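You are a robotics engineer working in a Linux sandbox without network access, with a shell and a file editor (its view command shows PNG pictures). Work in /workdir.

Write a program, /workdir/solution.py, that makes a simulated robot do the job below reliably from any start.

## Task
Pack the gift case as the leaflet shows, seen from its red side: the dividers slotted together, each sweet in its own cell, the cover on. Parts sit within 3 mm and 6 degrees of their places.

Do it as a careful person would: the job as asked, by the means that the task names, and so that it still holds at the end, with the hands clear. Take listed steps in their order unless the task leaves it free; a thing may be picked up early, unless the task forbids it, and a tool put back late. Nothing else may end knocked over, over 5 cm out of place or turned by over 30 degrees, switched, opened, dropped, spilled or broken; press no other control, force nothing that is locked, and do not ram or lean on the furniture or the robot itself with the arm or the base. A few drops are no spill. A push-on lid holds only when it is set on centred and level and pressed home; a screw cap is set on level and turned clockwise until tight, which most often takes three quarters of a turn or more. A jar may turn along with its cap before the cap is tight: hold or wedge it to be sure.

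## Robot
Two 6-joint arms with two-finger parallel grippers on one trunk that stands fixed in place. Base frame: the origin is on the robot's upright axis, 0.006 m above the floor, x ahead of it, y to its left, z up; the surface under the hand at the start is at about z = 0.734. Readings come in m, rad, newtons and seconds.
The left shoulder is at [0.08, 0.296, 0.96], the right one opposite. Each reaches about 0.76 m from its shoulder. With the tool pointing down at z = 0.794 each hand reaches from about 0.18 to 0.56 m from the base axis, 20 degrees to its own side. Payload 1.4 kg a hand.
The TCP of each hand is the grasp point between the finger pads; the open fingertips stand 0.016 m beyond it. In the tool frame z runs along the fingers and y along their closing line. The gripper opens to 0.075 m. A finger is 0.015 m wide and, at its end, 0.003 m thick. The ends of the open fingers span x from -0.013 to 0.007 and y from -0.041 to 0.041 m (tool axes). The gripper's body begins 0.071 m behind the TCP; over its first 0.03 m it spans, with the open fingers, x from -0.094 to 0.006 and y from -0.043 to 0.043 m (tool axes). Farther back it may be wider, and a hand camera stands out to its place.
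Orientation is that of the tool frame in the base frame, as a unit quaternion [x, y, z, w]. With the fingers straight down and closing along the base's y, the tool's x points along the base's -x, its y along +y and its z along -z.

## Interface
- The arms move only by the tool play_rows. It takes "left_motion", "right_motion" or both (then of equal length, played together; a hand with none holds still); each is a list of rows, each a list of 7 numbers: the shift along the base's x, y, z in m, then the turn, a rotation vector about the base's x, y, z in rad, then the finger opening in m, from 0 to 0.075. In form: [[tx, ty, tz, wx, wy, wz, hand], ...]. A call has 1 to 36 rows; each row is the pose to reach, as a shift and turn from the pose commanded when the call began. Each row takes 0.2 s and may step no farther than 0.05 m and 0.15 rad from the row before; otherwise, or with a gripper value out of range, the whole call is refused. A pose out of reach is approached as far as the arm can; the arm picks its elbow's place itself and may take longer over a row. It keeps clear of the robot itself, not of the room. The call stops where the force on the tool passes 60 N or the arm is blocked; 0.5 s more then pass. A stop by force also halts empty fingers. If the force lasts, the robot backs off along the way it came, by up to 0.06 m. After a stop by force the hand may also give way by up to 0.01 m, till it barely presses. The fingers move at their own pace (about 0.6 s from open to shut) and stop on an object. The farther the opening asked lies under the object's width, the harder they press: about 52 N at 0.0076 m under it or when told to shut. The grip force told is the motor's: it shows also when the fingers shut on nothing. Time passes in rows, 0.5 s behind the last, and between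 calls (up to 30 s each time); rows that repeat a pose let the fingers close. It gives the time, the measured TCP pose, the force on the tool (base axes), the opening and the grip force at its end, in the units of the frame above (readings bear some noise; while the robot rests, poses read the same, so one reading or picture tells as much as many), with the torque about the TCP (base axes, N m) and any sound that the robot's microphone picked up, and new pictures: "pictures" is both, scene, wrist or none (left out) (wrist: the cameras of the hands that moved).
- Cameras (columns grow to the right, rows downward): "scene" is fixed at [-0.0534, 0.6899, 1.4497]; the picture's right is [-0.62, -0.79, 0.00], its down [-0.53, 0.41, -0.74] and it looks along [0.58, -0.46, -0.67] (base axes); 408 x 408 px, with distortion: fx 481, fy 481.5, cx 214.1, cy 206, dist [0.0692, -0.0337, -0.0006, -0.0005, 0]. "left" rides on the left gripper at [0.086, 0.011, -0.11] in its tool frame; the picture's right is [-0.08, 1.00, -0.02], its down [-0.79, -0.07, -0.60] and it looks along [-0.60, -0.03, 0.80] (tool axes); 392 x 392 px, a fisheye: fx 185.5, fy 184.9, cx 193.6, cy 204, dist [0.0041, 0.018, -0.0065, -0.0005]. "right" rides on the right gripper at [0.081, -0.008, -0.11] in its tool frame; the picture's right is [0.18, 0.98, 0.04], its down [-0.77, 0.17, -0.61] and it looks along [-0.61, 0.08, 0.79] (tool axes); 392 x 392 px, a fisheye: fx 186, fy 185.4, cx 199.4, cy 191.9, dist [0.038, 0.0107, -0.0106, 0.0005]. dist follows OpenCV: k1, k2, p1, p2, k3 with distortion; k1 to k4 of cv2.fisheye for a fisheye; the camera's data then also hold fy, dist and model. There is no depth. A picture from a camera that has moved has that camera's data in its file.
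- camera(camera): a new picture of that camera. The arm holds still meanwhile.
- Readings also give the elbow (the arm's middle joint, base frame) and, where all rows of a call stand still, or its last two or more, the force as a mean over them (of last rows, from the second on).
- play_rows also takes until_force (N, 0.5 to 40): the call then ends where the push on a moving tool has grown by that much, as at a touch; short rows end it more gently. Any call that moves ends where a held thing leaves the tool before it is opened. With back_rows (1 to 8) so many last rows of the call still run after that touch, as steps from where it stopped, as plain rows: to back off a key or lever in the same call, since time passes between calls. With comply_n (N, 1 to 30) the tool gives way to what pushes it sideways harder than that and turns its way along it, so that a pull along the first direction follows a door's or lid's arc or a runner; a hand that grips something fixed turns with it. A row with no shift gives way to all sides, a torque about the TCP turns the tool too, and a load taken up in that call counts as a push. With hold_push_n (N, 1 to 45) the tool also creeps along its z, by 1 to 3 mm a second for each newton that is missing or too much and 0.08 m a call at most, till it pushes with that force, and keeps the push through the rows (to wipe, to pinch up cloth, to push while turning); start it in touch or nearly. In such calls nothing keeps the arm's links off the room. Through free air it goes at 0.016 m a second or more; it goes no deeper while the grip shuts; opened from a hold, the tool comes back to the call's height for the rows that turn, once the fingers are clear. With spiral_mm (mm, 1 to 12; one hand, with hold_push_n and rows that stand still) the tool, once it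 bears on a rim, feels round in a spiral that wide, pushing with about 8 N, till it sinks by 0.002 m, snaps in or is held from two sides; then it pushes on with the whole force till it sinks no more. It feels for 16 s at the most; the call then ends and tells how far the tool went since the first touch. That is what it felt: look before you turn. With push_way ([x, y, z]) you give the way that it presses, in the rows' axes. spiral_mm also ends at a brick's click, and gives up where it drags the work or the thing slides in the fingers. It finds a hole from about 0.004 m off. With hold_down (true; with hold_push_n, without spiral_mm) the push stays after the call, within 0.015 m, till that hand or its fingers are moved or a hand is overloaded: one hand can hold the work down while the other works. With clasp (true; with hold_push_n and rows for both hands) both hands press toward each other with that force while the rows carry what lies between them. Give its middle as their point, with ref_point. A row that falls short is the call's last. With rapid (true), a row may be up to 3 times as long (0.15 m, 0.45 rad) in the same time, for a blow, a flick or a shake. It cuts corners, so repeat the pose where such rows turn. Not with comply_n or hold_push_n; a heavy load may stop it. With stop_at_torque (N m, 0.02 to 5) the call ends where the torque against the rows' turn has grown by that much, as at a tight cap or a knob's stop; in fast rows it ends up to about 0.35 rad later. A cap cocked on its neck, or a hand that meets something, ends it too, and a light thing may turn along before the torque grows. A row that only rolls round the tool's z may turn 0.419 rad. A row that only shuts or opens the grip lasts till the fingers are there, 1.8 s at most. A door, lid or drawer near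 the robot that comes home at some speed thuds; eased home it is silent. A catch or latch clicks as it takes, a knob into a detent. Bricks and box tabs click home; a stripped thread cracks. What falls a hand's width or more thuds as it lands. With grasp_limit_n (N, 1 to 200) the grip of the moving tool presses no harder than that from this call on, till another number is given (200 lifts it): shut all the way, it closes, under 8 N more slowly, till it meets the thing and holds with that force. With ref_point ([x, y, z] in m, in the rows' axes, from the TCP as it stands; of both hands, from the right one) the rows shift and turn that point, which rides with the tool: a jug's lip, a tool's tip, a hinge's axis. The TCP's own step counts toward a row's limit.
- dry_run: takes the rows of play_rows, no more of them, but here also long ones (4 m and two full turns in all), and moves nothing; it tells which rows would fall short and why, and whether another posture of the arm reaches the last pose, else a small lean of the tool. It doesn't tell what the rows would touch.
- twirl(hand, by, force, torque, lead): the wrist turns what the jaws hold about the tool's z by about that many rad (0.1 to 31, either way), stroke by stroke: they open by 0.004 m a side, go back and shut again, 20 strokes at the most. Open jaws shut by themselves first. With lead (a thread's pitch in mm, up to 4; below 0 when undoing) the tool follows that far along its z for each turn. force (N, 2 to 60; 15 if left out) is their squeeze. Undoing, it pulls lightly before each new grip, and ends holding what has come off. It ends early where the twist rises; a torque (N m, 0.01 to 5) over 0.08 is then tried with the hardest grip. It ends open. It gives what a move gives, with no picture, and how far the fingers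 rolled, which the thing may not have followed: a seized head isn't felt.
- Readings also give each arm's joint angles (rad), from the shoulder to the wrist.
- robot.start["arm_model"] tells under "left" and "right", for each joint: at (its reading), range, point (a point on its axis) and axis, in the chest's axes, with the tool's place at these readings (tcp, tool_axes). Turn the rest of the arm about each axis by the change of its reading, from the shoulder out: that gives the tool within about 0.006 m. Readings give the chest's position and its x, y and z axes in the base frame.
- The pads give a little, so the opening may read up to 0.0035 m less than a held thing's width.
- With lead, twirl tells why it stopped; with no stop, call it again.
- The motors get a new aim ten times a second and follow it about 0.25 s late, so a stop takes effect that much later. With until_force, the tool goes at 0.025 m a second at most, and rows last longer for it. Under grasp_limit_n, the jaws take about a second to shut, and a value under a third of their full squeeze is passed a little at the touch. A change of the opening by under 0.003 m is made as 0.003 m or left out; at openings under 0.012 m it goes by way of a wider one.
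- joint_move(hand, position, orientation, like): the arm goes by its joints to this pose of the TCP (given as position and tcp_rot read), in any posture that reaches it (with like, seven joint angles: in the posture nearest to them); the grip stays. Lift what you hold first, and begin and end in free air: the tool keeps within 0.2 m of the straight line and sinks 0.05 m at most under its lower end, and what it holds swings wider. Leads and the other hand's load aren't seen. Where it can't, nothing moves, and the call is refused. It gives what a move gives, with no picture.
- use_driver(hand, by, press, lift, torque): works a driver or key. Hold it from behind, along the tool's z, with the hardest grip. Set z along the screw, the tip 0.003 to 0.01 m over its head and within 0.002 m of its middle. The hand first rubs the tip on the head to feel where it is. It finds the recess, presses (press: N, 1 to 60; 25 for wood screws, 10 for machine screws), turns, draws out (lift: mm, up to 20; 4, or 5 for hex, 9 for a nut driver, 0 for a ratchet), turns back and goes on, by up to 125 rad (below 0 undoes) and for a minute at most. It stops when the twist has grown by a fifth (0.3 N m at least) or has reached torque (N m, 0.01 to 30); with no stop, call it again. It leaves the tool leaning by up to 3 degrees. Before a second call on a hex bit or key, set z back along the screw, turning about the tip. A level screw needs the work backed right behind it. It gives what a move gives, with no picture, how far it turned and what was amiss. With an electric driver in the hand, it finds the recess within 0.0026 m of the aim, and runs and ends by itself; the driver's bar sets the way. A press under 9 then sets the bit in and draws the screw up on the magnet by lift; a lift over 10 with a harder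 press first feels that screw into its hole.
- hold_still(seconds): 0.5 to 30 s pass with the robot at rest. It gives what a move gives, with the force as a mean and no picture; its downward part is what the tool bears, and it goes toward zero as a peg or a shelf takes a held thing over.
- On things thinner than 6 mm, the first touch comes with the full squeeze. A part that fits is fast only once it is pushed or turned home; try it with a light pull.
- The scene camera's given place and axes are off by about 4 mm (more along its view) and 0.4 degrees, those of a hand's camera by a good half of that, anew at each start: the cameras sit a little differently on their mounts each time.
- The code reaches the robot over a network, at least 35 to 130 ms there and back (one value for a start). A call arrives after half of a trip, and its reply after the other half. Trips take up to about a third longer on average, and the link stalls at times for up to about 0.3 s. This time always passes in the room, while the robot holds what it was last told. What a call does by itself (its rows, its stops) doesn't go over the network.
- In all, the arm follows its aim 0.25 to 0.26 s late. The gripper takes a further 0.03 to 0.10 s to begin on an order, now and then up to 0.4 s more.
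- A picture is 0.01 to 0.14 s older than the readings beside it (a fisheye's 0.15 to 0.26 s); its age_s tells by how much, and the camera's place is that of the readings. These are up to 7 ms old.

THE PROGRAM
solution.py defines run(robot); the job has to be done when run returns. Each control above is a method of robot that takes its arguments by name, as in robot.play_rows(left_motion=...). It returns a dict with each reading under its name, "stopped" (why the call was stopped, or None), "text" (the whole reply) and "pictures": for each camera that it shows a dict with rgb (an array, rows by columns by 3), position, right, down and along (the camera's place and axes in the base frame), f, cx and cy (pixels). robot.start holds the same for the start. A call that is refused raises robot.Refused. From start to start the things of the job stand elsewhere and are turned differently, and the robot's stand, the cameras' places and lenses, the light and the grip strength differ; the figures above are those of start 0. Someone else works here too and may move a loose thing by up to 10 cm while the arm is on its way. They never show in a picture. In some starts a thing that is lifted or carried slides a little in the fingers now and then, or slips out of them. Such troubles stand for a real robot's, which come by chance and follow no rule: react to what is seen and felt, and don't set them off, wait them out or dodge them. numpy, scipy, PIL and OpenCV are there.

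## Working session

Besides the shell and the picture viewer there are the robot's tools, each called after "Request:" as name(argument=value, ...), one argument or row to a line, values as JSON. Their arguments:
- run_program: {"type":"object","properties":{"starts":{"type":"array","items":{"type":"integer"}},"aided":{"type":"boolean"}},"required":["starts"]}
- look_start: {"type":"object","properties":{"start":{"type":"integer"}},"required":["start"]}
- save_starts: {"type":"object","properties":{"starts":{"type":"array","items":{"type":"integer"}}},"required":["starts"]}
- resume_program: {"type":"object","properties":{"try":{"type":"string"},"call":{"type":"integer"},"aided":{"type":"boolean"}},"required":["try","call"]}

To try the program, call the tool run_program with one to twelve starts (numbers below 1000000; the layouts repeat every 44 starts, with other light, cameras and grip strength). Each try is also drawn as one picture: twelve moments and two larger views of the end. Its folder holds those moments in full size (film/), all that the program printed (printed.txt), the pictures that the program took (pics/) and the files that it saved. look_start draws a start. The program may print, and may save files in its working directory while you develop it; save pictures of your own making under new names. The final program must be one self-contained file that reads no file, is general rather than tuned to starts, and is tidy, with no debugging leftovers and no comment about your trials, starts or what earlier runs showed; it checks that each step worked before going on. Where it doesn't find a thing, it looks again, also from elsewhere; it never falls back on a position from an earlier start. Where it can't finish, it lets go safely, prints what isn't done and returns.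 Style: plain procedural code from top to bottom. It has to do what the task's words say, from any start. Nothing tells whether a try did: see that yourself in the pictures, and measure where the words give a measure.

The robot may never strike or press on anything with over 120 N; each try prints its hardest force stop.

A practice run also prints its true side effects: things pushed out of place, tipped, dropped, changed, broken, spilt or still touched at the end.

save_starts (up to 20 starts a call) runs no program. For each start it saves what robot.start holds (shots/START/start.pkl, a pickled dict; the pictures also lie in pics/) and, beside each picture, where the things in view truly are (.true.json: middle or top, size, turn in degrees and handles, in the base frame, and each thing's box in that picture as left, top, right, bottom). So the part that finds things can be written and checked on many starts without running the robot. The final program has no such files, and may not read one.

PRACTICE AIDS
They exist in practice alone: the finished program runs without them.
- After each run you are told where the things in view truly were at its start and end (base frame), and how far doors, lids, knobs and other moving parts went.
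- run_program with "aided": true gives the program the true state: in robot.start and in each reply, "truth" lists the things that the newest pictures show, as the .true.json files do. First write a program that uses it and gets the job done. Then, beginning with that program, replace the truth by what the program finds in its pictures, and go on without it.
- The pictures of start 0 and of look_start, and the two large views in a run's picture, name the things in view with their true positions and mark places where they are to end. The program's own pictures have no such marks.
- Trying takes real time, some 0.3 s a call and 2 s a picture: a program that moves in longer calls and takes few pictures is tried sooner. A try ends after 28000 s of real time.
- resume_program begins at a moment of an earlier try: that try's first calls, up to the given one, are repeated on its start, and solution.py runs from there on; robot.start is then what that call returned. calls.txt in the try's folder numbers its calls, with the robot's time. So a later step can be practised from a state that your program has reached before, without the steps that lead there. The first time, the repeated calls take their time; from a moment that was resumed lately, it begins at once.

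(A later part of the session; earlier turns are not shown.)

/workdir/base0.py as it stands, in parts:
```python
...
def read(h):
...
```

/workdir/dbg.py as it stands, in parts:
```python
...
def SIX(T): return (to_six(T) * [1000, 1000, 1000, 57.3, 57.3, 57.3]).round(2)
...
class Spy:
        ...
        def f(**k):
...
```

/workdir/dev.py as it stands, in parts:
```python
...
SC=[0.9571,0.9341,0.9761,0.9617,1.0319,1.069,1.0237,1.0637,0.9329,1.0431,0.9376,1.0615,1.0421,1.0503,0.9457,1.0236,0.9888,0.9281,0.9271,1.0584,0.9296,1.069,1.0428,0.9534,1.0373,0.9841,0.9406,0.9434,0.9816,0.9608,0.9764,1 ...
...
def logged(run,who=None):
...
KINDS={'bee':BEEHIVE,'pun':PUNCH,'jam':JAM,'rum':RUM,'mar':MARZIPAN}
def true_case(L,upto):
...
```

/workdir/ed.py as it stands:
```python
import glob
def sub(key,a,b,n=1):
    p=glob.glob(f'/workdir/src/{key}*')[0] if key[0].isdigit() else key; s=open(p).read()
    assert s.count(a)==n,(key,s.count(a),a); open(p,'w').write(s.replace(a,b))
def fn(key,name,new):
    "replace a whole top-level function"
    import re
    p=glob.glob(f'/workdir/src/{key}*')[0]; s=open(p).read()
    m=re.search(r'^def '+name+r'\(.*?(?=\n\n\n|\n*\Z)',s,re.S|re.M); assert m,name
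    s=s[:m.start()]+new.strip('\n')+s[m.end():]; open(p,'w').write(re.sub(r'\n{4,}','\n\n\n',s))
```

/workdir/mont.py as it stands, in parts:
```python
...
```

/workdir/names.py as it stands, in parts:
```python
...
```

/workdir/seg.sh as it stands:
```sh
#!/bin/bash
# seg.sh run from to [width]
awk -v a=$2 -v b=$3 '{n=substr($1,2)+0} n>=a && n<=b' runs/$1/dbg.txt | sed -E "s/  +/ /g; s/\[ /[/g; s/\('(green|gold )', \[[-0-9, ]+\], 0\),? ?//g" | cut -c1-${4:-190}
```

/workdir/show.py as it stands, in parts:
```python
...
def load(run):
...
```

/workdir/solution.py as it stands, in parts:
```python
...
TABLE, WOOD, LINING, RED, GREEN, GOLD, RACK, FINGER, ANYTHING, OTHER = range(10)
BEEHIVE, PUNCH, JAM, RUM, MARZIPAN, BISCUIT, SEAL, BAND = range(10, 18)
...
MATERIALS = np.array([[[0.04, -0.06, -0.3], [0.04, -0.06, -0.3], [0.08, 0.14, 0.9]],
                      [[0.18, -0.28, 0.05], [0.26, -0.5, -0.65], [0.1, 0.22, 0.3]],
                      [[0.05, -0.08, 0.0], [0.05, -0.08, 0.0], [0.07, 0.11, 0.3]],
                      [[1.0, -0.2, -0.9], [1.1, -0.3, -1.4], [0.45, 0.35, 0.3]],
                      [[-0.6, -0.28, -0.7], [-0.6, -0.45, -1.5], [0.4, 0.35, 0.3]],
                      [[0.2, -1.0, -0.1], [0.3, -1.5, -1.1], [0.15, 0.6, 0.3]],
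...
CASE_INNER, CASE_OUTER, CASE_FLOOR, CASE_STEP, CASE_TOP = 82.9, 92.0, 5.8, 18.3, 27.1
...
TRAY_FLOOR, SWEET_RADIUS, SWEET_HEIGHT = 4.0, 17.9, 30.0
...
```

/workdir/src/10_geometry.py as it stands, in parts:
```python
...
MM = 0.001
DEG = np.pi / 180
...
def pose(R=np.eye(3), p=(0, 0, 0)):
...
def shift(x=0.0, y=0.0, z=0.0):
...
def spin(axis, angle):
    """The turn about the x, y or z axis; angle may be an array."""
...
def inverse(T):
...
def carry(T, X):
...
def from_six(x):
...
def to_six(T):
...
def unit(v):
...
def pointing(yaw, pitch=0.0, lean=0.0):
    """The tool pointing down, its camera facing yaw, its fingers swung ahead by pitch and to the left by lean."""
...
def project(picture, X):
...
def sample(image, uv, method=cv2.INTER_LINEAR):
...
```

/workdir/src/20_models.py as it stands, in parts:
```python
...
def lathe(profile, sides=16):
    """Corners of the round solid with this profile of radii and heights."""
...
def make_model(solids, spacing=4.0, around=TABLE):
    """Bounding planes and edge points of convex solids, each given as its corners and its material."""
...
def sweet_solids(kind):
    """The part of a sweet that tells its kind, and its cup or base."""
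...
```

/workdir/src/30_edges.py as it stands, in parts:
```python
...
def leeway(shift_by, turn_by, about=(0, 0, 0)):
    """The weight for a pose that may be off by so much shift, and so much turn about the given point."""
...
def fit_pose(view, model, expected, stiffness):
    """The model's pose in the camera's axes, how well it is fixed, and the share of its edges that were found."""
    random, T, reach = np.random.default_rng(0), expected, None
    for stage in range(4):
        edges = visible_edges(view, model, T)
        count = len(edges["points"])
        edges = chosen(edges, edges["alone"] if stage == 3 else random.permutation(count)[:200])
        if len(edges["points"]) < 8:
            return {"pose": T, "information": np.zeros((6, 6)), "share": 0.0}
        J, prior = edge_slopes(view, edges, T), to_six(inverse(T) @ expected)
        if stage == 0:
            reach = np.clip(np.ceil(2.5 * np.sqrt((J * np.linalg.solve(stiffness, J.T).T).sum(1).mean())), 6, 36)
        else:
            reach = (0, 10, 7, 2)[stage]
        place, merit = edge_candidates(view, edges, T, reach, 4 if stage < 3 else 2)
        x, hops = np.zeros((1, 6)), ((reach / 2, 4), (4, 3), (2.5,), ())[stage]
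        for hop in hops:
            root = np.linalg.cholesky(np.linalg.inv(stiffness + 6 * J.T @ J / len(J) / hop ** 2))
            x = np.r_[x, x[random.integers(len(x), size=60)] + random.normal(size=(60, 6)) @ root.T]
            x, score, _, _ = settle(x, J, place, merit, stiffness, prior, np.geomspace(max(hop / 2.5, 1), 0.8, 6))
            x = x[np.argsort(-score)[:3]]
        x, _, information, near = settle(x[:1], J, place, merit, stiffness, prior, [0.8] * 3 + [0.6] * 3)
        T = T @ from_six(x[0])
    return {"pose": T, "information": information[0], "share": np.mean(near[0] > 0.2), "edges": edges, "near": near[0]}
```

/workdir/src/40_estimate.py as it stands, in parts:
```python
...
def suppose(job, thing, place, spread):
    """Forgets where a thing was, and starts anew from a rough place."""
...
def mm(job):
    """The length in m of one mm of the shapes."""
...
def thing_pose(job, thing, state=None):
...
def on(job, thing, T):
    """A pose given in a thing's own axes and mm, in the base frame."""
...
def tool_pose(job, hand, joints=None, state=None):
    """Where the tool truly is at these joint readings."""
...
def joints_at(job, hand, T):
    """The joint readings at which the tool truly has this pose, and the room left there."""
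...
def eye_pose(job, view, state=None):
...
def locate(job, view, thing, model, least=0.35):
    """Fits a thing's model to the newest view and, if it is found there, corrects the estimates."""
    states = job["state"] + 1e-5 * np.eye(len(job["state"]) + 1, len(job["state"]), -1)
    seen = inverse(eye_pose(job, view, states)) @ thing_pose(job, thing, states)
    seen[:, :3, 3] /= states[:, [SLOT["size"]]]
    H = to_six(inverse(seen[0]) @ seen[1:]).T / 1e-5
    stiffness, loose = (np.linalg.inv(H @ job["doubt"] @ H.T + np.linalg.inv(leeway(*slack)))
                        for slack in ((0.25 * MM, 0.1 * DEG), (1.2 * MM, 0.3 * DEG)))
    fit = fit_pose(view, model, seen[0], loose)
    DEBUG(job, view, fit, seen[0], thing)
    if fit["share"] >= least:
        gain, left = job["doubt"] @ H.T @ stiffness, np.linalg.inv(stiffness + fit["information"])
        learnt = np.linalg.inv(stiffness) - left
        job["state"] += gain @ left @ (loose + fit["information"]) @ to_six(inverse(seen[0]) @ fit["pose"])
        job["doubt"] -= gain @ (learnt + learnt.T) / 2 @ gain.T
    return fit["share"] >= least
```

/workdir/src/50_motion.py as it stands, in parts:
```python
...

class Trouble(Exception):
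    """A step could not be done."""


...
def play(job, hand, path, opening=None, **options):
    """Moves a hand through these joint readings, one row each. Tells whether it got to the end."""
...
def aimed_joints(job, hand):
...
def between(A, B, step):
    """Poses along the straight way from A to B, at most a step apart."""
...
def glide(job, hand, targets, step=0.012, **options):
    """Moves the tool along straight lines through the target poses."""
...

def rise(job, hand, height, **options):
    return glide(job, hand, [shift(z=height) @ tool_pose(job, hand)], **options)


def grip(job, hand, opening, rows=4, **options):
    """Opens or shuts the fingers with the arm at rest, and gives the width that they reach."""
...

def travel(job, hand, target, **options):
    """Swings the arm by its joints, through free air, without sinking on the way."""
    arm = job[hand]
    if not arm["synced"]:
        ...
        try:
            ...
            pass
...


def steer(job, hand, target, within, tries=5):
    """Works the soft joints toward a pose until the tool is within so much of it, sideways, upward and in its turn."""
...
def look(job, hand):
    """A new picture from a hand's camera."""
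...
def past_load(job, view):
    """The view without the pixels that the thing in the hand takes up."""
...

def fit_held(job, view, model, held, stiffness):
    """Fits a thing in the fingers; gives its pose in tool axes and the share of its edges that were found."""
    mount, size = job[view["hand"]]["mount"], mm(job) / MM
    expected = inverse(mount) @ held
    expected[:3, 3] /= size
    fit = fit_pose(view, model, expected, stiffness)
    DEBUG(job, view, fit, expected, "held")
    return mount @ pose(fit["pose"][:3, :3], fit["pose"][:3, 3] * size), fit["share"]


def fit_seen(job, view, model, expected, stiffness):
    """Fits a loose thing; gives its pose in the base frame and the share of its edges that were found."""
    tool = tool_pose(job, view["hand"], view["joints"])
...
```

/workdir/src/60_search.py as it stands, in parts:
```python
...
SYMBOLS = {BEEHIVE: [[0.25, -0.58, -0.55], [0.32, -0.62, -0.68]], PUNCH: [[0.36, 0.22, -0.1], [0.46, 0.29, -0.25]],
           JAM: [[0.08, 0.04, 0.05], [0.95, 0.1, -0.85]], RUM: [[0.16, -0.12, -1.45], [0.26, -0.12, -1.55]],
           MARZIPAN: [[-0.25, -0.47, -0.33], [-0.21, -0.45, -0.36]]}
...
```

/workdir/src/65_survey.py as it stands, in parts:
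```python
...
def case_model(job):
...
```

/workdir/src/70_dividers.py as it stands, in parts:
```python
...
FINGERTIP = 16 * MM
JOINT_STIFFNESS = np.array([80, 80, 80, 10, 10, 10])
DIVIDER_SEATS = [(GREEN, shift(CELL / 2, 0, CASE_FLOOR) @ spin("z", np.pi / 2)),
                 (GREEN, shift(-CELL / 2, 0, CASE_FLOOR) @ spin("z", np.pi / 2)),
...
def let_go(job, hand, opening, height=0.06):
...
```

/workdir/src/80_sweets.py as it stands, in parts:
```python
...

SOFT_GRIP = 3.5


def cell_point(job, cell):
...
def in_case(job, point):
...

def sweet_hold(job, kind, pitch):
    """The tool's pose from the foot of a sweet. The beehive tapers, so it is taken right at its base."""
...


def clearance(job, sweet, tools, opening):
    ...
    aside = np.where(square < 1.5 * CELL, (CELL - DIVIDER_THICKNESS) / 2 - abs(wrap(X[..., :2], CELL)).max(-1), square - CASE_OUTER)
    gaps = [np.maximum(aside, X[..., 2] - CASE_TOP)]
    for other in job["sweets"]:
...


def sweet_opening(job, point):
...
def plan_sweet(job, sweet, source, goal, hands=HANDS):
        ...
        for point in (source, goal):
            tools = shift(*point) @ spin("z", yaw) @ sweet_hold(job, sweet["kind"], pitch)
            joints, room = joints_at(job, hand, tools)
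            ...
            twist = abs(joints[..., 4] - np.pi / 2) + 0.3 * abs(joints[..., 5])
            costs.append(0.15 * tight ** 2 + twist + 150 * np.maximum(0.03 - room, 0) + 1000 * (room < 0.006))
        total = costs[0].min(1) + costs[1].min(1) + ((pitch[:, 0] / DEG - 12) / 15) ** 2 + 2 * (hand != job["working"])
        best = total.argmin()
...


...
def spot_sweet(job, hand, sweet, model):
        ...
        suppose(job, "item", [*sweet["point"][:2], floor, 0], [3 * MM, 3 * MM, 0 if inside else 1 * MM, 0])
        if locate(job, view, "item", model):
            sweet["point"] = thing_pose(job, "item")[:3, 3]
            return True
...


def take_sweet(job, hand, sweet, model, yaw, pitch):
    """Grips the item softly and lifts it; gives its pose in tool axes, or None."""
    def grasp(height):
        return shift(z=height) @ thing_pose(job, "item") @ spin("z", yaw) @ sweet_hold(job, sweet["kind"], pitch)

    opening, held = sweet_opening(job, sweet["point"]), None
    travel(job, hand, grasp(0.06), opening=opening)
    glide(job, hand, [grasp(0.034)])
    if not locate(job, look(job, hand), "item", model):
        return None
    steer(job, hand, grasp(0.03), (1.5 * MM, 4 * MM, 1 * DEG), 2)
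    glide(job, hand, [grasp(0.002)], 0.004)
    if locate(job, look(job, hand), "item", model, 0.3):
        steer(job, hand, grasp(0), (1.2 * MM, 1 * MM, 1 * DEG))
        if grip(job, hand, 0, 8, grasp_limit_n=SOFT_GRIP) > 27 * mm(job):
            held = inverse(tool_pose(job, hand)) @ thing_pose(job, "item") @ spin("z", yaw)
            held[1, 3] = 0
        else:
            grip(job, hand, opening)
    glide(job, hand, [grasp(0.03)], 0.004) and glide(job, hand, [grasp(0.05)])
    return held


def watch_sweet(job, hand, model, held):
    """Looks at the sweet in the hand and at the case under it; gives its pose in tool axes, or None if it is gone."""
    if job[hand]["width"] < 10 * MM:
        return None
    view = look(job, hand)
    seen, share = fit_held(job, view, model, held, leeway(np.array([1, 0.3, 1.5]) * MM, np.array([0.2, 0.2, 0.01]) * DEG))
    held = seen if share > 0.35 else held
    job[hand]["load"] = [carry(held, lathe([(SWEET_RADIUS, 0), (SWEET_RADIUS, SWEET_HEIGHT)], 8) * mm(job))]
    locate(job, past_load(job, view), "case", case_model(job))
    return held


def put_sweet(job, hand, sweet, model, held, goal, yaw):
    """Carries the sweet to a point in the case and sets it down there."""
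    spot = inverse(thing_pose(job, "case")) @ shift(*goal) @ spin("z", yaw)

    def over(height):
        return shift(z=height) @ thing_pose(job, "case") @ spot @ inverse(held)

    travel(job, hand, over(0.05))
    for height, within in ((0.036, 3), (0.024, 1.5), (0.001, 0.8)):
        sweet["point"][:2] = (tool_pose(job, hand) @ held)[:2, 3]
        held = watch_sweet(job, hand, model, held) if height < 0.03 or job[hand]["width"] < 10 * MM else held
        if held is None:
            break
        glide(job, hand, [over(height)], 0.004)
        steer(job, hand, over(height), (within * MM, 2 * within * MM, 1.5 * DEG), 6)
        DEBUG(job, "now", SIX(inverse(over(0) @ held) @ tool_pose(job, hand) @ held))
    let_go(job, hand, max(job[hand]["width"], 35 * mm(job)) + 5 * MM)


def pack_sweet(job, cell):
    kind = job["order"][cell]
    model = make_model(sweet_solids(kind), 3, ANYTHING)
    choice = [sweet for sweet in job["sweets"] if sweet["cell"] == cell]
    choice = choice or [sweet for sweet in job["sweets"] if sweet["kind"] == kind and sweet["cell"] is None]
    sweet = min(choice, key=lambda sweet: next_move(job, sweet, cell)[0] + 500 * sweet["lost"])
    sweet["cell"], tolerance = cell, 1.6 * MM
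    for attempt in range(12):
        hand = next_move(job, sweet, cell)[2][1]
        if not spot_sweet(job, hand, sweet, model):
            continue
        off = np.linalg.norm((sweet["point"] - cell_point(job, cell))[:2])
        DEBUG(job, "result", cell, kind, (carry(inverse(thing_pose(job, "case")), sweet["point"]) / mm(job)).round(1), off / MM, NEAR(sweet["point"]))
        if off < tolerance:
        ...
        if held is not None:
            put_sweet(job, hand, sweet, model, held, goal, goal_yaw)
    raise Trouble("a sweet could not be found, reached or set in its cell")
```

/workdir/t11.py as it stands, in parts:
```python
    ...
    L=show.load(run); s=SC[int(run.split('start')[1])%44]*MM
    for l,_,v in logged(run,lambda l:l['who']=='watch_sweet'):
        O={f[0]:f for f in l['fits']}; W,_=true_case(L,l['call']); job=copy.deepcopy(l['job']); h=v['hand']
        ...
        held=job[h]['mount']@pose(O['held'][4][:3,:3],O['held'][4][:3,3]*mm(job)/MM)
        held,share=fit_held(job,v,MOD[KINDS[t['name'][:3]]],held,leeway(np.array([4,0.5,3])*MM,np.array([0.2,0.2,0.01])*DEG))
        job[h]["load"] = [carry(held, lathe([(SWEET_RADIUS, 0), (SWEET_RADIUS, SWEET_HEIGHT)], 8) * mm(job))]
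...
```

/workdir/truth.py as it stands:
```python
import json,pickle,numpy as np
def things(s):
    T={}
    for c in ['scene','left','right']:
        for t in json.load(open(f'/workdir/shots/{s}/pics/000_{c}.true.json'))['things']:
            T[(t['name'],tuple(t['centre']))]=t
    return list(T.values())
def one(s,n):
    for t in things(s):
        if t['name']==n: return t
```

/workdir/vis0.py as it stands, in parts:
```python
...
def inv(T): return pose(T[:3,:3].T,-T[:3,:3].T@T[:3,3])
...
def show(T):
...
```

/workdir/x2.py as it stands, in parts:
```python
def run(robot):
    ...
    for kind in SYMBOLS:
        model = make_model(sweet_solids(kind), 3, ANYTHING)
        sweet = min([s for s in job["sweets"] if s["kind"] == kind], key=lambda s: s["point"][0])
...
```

```bash
cd /workdir && python3 - <<'E'
import re,numpy as np,pickle
np.set_printoptions(precision=1,suppress=True,linewidth=200)
for r in ('014_start20','014_start24','014_start30'):
    L=open(f'runs/{r}/dbg.txt').read().split('\n'); out=[]
    for i,l in enumerate(L[:-1]):
        if ' now [' in l and 'grip<let_go' in L[i+1] and 'put_sweet' in L[i-1]:
            v=[float(x) for x in re.findall(r'-?\d+\.\d*',l)]; n=0
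            while 'steer' in L[i-1-n]: n+=1
            out.append(f'{v[0]:.1f},{v[1]:.1f},{v[2]:.1f}({n})')
    print(r,' '.join(out))
E
./seg.sh 014_start24 236 262 140
```

```text
014_start20 0.2,0.4,2.0(1) 0.3,-0.7,1.6(1) 0.4,0.6,1.0(4) 0.3,-0.7,1.0(2) 3.1,2.5,4.8(6) 1.4,1.0,2.5(6) -0.1,0.7,0.7(3) -0.3,0.6,1.2(1) 0.2,-0.1,0.7(3) 0.1,-0.4,0.8(3) -0.4,0.3,1.0(1) 0.4,0.8,1.9(1) 0.5,0.2,2.0(1)
014_start24 0.6,-0.3,2.2(4) -0.3,-0.0,-0.5(2) 0.5,-0.4,0.9(1) 0.3,-0.3,1.2(1) -0.1,0.1,1.4(1) -0.1,-0.1,0.1(1) -0.3,0.5,1.4(1) -0.3,-0.2,0.5(3) -0.0,0.7,0.7(4) -0.6,0.4,0.2(5) -0.2,0.4,0.9(1) 0.1,0.2,0.1(2) -0.3,-0.5,-0.4(2) 0.5,0.4,-0.2(4) -0.5,-0.2,0.1(1) 1.8,-0.2,0.2(6) 0.4,0.1,2.3(1)
014_start30 -0.1,-0.7,-0.1(2) 0.1,-0.3,0.9(1) 0.1,-0.1,-0.3(2) 0.1,0.7,2.1(0) -0.0,0.5,1.8(1) 1.1,-2.2,2.1(6) 1.4,-0.5,1.7(6) 0.8,0.5,1.4(1) 0.7,-0.5,1.0(2) -0.3,-0.3,1.0(6) 1.3,-1.0,0.9(6)
[236] mv l steer<take_sweet [569.1 229.9 794.4] lag [-0.7 -1.4 1.1] [4 -5 8 -8 4 0] F [-0.2, 0.5, 0.8] w 0.049 0 
[237] mv l glide<take_sweet [571.6 229.9 772.4] lag [2.1 -1.4 5.1] [2 -9 -5 6 0 0] F [0.2, 0.2, 0.7] w 0.049 0 
[238] fit item 0.43 49 [0.61 1.06 -0.66 -0. 0.04 0.09]
[239] mv l steer<take_sweet [569.4 230.4 764.4] lag [1.3 -2.4 3. ] [5 -5 -4 3 1 1] F [0.5, 1.2, -0.2] w 0.049 0.2 
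[240] mv l grip<take_sweet [569.2 231.5 763.4] lag [1. -1.5 2. ] [3 -3 1 -4 1 2] F [-0.1, 1.1, 0.0] w 0.0365 2.8 
[241] mv l glide<take_sweet [566.9 231.8 788.3] lag [-3. 0.5 -6.6] [0 12 1 3 0 1] F [1.6, 0.4, -1.8] w 0.0365 2.7 
[242] mv l glide<take_sweet [568.2 231.9 808.7] lag [-1.9 -1.3 -6.2] [4 14 -5 7 4 2] F [-0.5, 0.0, -0.9] w 0.0365 3.1 
[243] mv l travel<put_sweet [520.2 -130.4 817.6] lag [-0.6 0.5 2.3] [2 -10 10 -3 9 8] F [1.6, -1.3, -0.1] w 0.0365 3.1 
[244] mv l glide<put_sweet [520.4 -131.4 805.1] lag [0.2 0.4 3.6] [0 -4 -7 14 6 5] F [-1.8, 1.3, 0.2] w 0.0365 3.2 
[244] now [-0.07 -0.1 39.59 0.02 0.14 0.36]
[245] fit held 0.25 20 [0.03 -0. 0.5 -0.01 0. 0. ]
[245] fit case 0.58 535 [2.31 -2.04 0.58 -0.63 -0.37 -0.28]
[246] mv l glide<put_sweet [521. -133. 791.6] lag [0.9 0.5 2.9] [-1 -4 -3 6 3 1] F [-1.0, 0.8, 0.9] w 0.0365 2.1 
[246] now [0.59 -1.06 26.96 0.02 -0.07 -0.01]
[247] fit held 0.25 20 [0.05 -0.02 1.06 -0.01 -0.01 0. ]
[247] fit case 0.52 509 [0.17 -0.21 -0.54 -0.11 -0.14 -0.21]
[248] mv l glide<put_sweet [521.1 -132.2 768.6] lag [-0.1 0.2 2.9] [0 -5 -4 12 2 2] F [-1.2, 0.0, 0.6] w 0.0365 3 
[249] mv l steer<put_sweet [522.2 -133.3 768.4] lag [0.7 -1. 5.2] [1 -6 -8 11 2 3] F [3.5, -3.5, 0.1] w 0.0365 2.3 
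[250] mv l steer<put_sweet [523. -133.7 766.6] lag [2. -2.5 5.6] [1 -8 4 -15 1 4] F [0.6, -1.1, 0.5] w 0.0365 2.4 
[251] mv l steer<put_sweet [522.2 -132.8 766.5] lag [1.9 -3.6 6.3] [3 -10 6 -19 2 5] F [-1.6, 1.1, 0.7] w 0.0365 2.8 
[252] mv l steer<put_sweet [521.7 -132.5 766.8] lag [2.1 -3.8 7.3] [2 -10 3 -16 -1 4] F [-0.6, 0.2, 0.5] w 0.0365 3.1 
[252] now [0.62 -0.31 2.21 -0.03 -0.12 -0.11]
[253] mv l grip<let_go [521.6 -132. 767.2] lag [1.9 -3.4 7.7] [2 -9 -5 -4 3 7] F [-2.8, 1.0, 0.6] w 0.0416 0 
[254] mv l glide<let_go [520.9 -130.7 819.4] lag [-0.5 1.8 -8. ] [-2 15 -4 3 -1 -1] F [-0.4, -0.5, -0.1] w 0.0416 0.1 
[255] mv l travel<park [509.7 297.6 928.8] lag [2.5 -2.1 -3.3] [6 10 -2 -10 6 5] F [1.2, -0.9, -0.6] w 0.0416 0 
[256] mv l travel<park [253.6 451.1 998.6] lag [2.6 0.5 -1.2] [4 3 1 -10 -1 2] F [0.8, -0.1, 0.5] w 0.0416 0.1 
[257] mv r travel<look_at [549.3 -127.4 834.6] lag [0.5 -1.8 2.6] [-5 -4 -3 6 -6 -1] F [-0.2, -0.5, -0.2] w 0.0134 0 
[258] fit case 0.64 681 [-0.16 -1.46 1.07 -0.04 -0.28 0.01]
[258] sweet 12 1.099 [2.06 0. ]
[258] fit item 0.88 65 [-0.76 0.32 0.04 -0. -0. -0.03]
[258] result (2, 2) 12 [57.5 -56.6 5.8] 1.397 ('jam b', [57.3, -56.9, 16.4], 0)
[259] mv r travel<look_at [429.1 179.5 838.3] lag [1.9 -1.4 -0.9] [-4 -1 7 -6 -2 1] F [1.5, 1.0, -0.6] w 0.0134 0.1 
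[260] sweet 10 0.6015 [7.16 -0.19]
[260] sweet 11 0.8283 [2.06 2.06]
[260] sweet 12 1.1 [8.34 8.52]
[260] sweet 13 0.5516 [12.38 102.7 ]
[260] sweet 14 0.9175 [7.12 3.87]
[260] fit item 0.97 34 [1.66 0.61 1.39 0.11 -0.09 -0.03]
[260] result (2, 1) 11 [-68.8 235.8 4.5] 274.9 ('punch', [-65.9, 230.4, 17.3], 0)
[260] plan right 4.206 [36. 53.33 -6.67] [0. 0. 0.]
[261] mv r travel<take_sweet [426.3 171.9 821.9] lag [-1.6 1.6 -3.8] [6 13 -13 7 9 5] F [1.3, 1.5, 0.7] w 0.0496 0 
[262] mv r glide<take_sweet [431.5 170.4 806.3] lag [1.9 1.6 7. ] [0 -6 -13 10 2 0] F [-0.5, 1.4, 1.0] w 0.0496 0 
```

```bash
cd /workdir && python3 - <<'E'
from ed import *
# depth doubt, common refinement
sub('30','''    return {"pose": T, "information": information[0], "share": np.mean(near[0] > 0.2), "edges": edges, "near": near[0]}
''','''    return {"pose": T, "information": information[0], "share": np.mean(near[0] > 0.2), "edges": edges, "near": near[0]}


def depth_doubt(model, T):
    """The outline of a sweet is soft, so its apparent size tells little of how far away it is."""
    sight = np.r_[inverse(T)[:3, 3] - model["points"].mean(0), 0, 0, 0] * 0.025 * (model["around"] == CLUTTER)
    return np.outer(sight, sight)
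''')
sub('40','''    stiffness, loose = (np.linalg.inv(H @ job["doubt"] @ H.T + np.linalg.inv(leeway(*slack)))
                        for slack in ((0.25 * MM, 0.1 * DEG), (1.2 * MM, 0.3 * DEG)))
''','''    doubt = H @ job["doubt"] @ H.T + depth_doubt(model, seen[0])
    stiffness, loose = (np.linalg.inv(doubt + np.linalg.inv(leeway(a * MM, b * DEG))) for a, b in ((0.25, 0.1), (1.2, 0.3)))
''')
fn('50','fit_held','''
def fit_held(job, view, model, held, stiffness):
    """Fits a thing in the fingers; gives its pose in tool axes and the share of its edges that were found."""
    mount, size = job[view["hand"]]["mount"], mm(job) / MM
    expected = inverse(mount) @ held
    expected[:3, 3] /= size
    loose = np.linalg.inv(np.linalg.inv(stiffness) + depth_doubt(model, expected))
    fit = fit_pose(view, model, expected, loose)
    DEBUG(job, view, fit, expected, "held")
    seen = expected @ from_six(np.linalg.solve(stiffness, loose @ to_six(inverse(expected) @ fit["pose"])))
    return mount @ pose(seen[:3, :3], seen[:3, 3] * size), fit["share"]
''')
E
cat > t14.py <<'E'
exec(open('dev.py').read())
import copy
F={}
def DEBUG(job,*a):
    if len(a)==4 and isinstance(a[1],dict): F[a[3]]=a[1]
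MOD={k:make_model(sweet_solids(k),3,CLUTTER) for k in SYMBOLS}; R={k:[] for k in KINDS}; AB={k:[] for k in KINDS}; rng=np.random.default_rng(0)
for run in sys.argv[1:]:
    L=show.load(run); s=SC[int(run.split('start')[1])%44]*MM
    for l,_,v in logged(run,lambda l:l['who']=='spot_sweet' or {'case','item'}<={f[0] for f in l['fits']}):
        O={f[0]:f for f in l['fits']}; W,_=true_case(L,l['call']); job=copy.deepcopy(l['job']); h=v['hand']
        if 'item' not in O or 'case' not in O or len(O['item'][2])>150: continue
        old=(inverse(O['case'][3])@O['item'][3])[:3,3]/MM
        t=min([t for t in l['truth'] if t['name'][:3] in KINDS],key=lambda t:np.linalg.norm(carry(inverse(W),t['centre'])/s-old)); n=t['name'][:3]
        tr=carry(inverse(W),[*t['centre'][:2],t['foot_top_z'][0]])/s
        locate(job,v,'case',case_model(job)); p=on(job,'case',shift(*old))[:3,3]+rng.normal(size=3)*2*MM
        j2=copy.deepcopy(job)
        suppose(job,'item',[*p[:2],CASE_FLOOR*mm(job),0],[3*MM,3*MM,0,0]); locate(job,v,'item',MOD[KINDS[n]])
        est=(inverse(thing_pose(job,'case'))@thing_pose(job,'item'))[:3,3]/mm(job); eye=unit(carry(inverse(thing_pose(job,'case')),eye_pose(job,v)[:3,3])/mm(job)-est); r=unit(eye[:2]); e=(est-tr)[:2]
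        R[n].append([-e@r,e@[r[1],-r[0]],F['item']['share'],np.degrees(np.arccos(eye[2]))])
        for c in np.ndindex(3,3):
            q=cell_point(j2,c)
            if min(np.linalg.norm((q-t['centre'])[:2]) for t in l['truth'] if t['name'][:3] in KINDS)>0.04 and rng.random()<0.3:
                suppose(j2,'item',[*q[:2],CASE_FLOOR*mm(job),0],[3*MM,3*MM,0,0]); locate(j2,v,'item',MOD[KINDS[n]],9); AB[n].append(F['item']['share'])
for n in R: a=np.array(R[n]); print(n,len(a),'mean',a.mean(0).round(2),'sd',a.std(0).round(2),'minshare',a[:,2].min().round(2),'maxerr',np.hypot(*a.T[:2]).max().round(1),'absent',np.sort(AB[n])[-4:].round(2))
E
python3 t14.py 014_start20 014_start24 014_start30
```

```text
bee 28 mean [ 0.38 -0.27  0.93 32.58] sd [0.74 0.91 0.05 3.98] minshare 0.79 maxerr 3.6 absent [0.61 0.62 0.64 0.65]
pun 19 mean [ 0.43 -0.16  0.94 25.89] sd [0.7  0.64 0.07 6.07] minshare 0.77 maxerr 1.9 absent [0.67 0.67 0.71 0.78]
jam 7 mean [-0.9  -0.11  0.94 25.05] sd [0.76 0.54 0.03 3.27] minshare 0.9 maxerr 2.0 absent [0.39 0.47 0.47 0.51]
rum 6 mean [-0.33 -0.3   0.9  23.96] sd [0.49 0.28 0.05 3.89] minshare 0.82 maxerr 1.1 absent [0.27 0.37 0.4 ]
mar 16 mean [ 0.34 -0.19  0.98 23.81] sd [0.66 0.33 0.05 4.34] minshare 0.81 maxerr 2.1 absent [0.56 0.57 0.63 0.7 ]
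```

```bash
cd /workdir && cat > t15.py <<'E'
exec(open('dev.py').read())
D=pickle.load(open('/tmp/sw.pkl','rb')); rng=np.random.default_rng(0); np.set_printoptions(precision=2)
for k in D:
    m=make_model(sweet_solids(k),3,CLUTTER); A=[];B=[];S=[]
    for v,T,_,_ in D[k]:
        f=fit_pose(v,m,T,leeway(np.array([2,2,1])*MM,0.1*DEG)); S.append(f['share'])
        hue=lambda T:np.median(sample(v["looks"], project(v, carry(T, lathe([(6, 21)]) * MM))), 0)
        A.append(hue(f['pose'])); B.append(hue(T@spin('z',rng.random()*7)@shift(0.04)))
    A,B=np.array(A),np.array(B); w=MATERIALS[k,0,:2]/np.array([0.1,0.2])**2; w/=w@MATERIALS[k,0,:2]
    print(k,len(A),'share',np.percentile(S,[0,5,50]),'proj',np.percentile(A[:,:2]@w,[0,3,10,50,100]),'absent',np.percentile(B[:,:2]@w,[10,50,75,90]),'bright',np.percentile(A[:,2],[0,50,100]))
E
python3 t15.py
```

```text
10 56 share [0.68 0.77 0.93] proj [0.75 0.79 0.8  0.94 1.14] absent [0.02 0.26 0.45 0.72] bright [-1.68 -0.43 -0.07]
11 82 share [0.66 0.72 0.93] proj [0.93 0.93 1.   1.19 1.95] absent [-0.01  0.11  0.19  0.24] bright [-0.73  0.08  0.38]
12 46 share [0.58 0.68 0.89] proj [0.27 0.6  0.98 1.39 1.7 ] absent [0.   0.04 0.08 0.13] bright [-1.76 -1.18 -0.87]
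13 40 share [0.62 0.81 0.88] proj [0.81 0.83 0.9  1.09 1.47] absent [0.02 0.25 0.6  0.77] bright [-2.3  -1.38 -1.05]
14 36 share [0.75 0.9  1.  ] proj [0.89 0.95 1.01 1.11 2.41] absent [-0.09  0.09  0.35  0.59] bright [-1.68 -0.11  0.08]
```

```bash
cd /workdir && python3 - <<'E'
from ed import *
sub('30','''    return {"pose": T, "information": information[0], "share": np.mean(near[0] > 0.2), "edges": edges, "near": near[0]}
''','''    share = np.mean(near[0] > 0.2) * (model["around"] != CLUTTER or shows_colour(view, model, T))
    return {"pose": T, "information": information[0], "share": share, "edges": edges, "near": near[0]}


def shows_colour(view, model, T):
    """Any clutter may pass for the outline of a sweet, so the hue of its kind has to show within it too."""
    hue = np.median(sample(view["looks"], project(view, carry(T, lathe([(6, 21)]) * MM))), 0)[:2] * [2, 1]
    wanted = MATERIALS[model["materials"][0], 0, :2] * [2, 1]
    return hue @ wanted > 0.55 * wanted @ wanted
''')
sub('50','''def rise(job, hand, height, **options):
    return glide(job, hand, [shift(z=height) @ tool_pose(job, hand)], **options)
''','''def ease(job, hand, target):
    """Goes on slowly to a pose, leading the joints by as much as they trail now."""
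    lead = aimed_joints(job, hand) - job[hand]["joints"]
    return play(job, hand, joints_at(job, hand, between(tool_pose(job, hand), target, 0.004))[0] + lead)


def rise(job, hand, height, step=0.006):
    return glide(job, hand, [shift(z=height) @ tool_pose(job, hand)], step)
''')
sub('50','''def travel(job, hand, target, **options):''','''def let_go(job, hand, opening):
    """Takes the strain out of the joints, opens the fingers and draws them up."""
    arm = job[hand]
    eased = np.clip(aimed_joints(job, hand), arm["joints"] - FRICTION, arm["joints"] + FRICTION)
    play(job, hand, np.linspace(aimed_joints(job, hand), eased, 3))
    grip(job, hand, opening)
    arm["load"] = []
    rise(job, hand, 0.05)


def travel(job, hand, target, **options):''')
sub('50','''class Trouble(Exception):''','''# How far a joint's aim may lead it without moving it (rad), and the torque that it gives for more lead (N m / rad).
FRICTION = np.array([0.003, 0.008, 0.008, 0.008, 0.004, 0.004])
JOINT_STIFFNESS = np.array([80, 80, 80, 10, 10, 10])


class Trouble(Exception):''')
sub('70','JOINT_STIFFNESS = np.array([80, 80, 80, 10, 10, 10])\n','')
fn('70','let_go','')

# sweets
sub('80','SOFT_GRIP = 3.5\n','''# Hard sweets feel some newtons more than the limit that is set, soft ones don't.
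GRIP_LIMIT = {BEEHIVE: 1, JAM: 1, RUM: 1, PUNCH: 2.5, MARZIPAN: 2.5}
''')
fn('80','sweet_hold','''
def sweet_hold(job, pitch):
    """The tool's pose from the foot of a sweet: low enough to hold it, high enough not to drag a divider up."""
    return shift(z=12.5 * mm(job) + 2 * MM) @ pointing(0, pitch) @ shift(z=2 * MM / np.cos(pitch) - FINGERTIP)
''')
sub('80','sweet_hold(job, sweet["kind"], pitch)','sweet_hold(job, pitch)',2)
sub('80','''    gaps = [np.maximum(aside, X[..., 2] - CASE_TOP)]''','''    gaps = [np.maximum(aside, X[..., 2] - CASE_TOP - 1)]''')
fn('80','take_sweet','''
def take_sweet(job, hand, sweet, model, yaw, pitch):
    """Grips the item softly; gives its pose in tool axes, or None."""
    def grasp(height):
        return shift(z=height) @ thing_pose(job, "item") @ spin("z", yaw) @ sweet_hold(job, pitch)

    def still_there():
        view = look(job, hand)
        if in_case(job, sweet["point"]):
            locate(job, view, "case", case_model(job))
        return locate(job, view, "item", model, 0.5)

    opening = sweet_opening(job, sweet["point"])
    travel(job, hand, grasp(0.055), opening=opening)
    glide(job, hand, [grasp(0.026)])
    if still_there():
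        steer(job, hand, grasp(0.017), (1.2 * MM, 2.5 * MM, 1 * DEG), 3)
        ease(job, hand, grasp(0.001))
        if still_there() and (tool_pose(job, hand) - grasp(0))[2, 3] < 6 * MM:
            steer(job, hand, grasp(0), (1.2 * MM, 0.8 * MM, 1 * DEG), 3)
            DEBUG(job, "grasp", SIX(inverse(grasp(0)) @ tool_pose(job, hand))[:2], (tool_pose(job, hand) - grasp(0))[2, 3] / MM)
            if 24 * mm(job) < grip(job, hand, 0, 8, grasp_limit_n=GRIP_LIMIT[sweet["kind"]]) < 37 * mm(job):
                held = inverse(tool_pose(job, hand)) @ thing_pose(job, "item") @ spin("z", yaw)
                return shift(y=-held[1, 3]) @ held
    let_go(job, hand, opening)
    return None
''')
fn('80','watch_sweet','''
def watch_sweet(job, hand, model, held):
    """Looks at the sweet in the hand and at the case under it; gives its pose in tool axes."""
    view = look(job, hand)
    seen, share = fit_held(job, view, model, held, leeway(np.array([1, 0.4, 1.5]) * MM, np.array([0.2, 0.2, 0.01]) * DEG))
    held = seen if share > 0.5 else held
    job[hand]["load"] = [carry(held, lathe([(SWEET_RADIUS, 0), (SWEET_RADIUS, SWEET_HEIGHT)], 8) * mm(job))]
    locate(job, past_load(job, view), "case", case_model(job), 0.3)
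    return held
''')
fn('80','put_sweet','''
def put_sweet(job, hand, sweet, model, held, goal, yaw):
    """Brings the gripped sweet to just over a point on the floor of the case, unless it slips out on the way."""
    def over(height):
        return shift(z=height) @ thing_pose(job, "case") @ spot @ inverse(held)

    def slipped():
        sweet["point"][:2] = (tool_pose(job, hand) @ held)[:2, 3]
        return job[hand]["width"] < 21 * mm(job)

    spot = inverse(thing_pose(job, "case")) @ shift(*goal) @ spin("z", yaw)
    if np.linalg.norm(goal - sweet["point"]) > SAME_CELL:
        rise(job, hand, 0.055, 0.004)
        if slipped():
            return
        travel(job, hand, over(0.05))
        if slipped():
            return
        glide(job, hand, [over(0.036)], 0.004)
        held = watch_sweet(job, hand, model, held)
        steer(job, hand, over(0.025), (1.5 * MM, 3 * MM, 1 * DEG))
        if slipped():
            return
        ease(job, hand, over(0.006))
    else:
        steer(job, hand, over(0.004), (1 * MM, 1.5 * MM, 1.5 * DEG), 4)
    held = watch_sweet(job, hand, model, held)
    for height in (0.0025, 0.004):
        if slipped() or steer(job, hand, over(height), (0.6 * MM, 1.5 * MM, 1.5 * DEG), 4):
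            break
    DEBUG(job, "now", SIX(inverse(over(0) @ held) @ tool_pose(job, hand) @ held))
''')
sub('80','''JAM: 1, RUM: 1, PUNCH: 2.5, MARZIPAN: 2.5}
''','''JAM: 1, RUM: 1, PUNCH: 2.5, MARZIPAN: 2.5}
SAME_CELL = 0.014
''')
sub('80','''        total = costs[0].min(1) + costs[1].min(1) + (''','''        if np.linalg.norm(goal - source) <= SAME_CELL:
            costs = [np.mean(costs, 0)] * 2
        total = costs[0].min(1) + costs[1].min(1) + (''')
sub('80','1000 * (room < 0.006)','2000 * (room < 0.006)')
sub('80','make_model(sweet_solids(kind), 3, ANYTHING)','make_model(sweet_solids(kind), 3, CLUTTER)')
sub('80','''        if locate(job, view, "item", model):
            sweet["point"]''','''        if locate(job, view, "item", model, 0.55):
            sweet["point"]''')
sub('80','''            put_sweet(job, hand, sweet, model, held, goal, goal_yaw)
''','''            put_sweet(job, hand, sweet, model, held, goal, goal_yaw)
            let_go(job, hand, 35 * mm(job) + 5 * MM)
''')
E
python3 names.py | grep -v "unused local"
```

```text
unused: ['heading']
```

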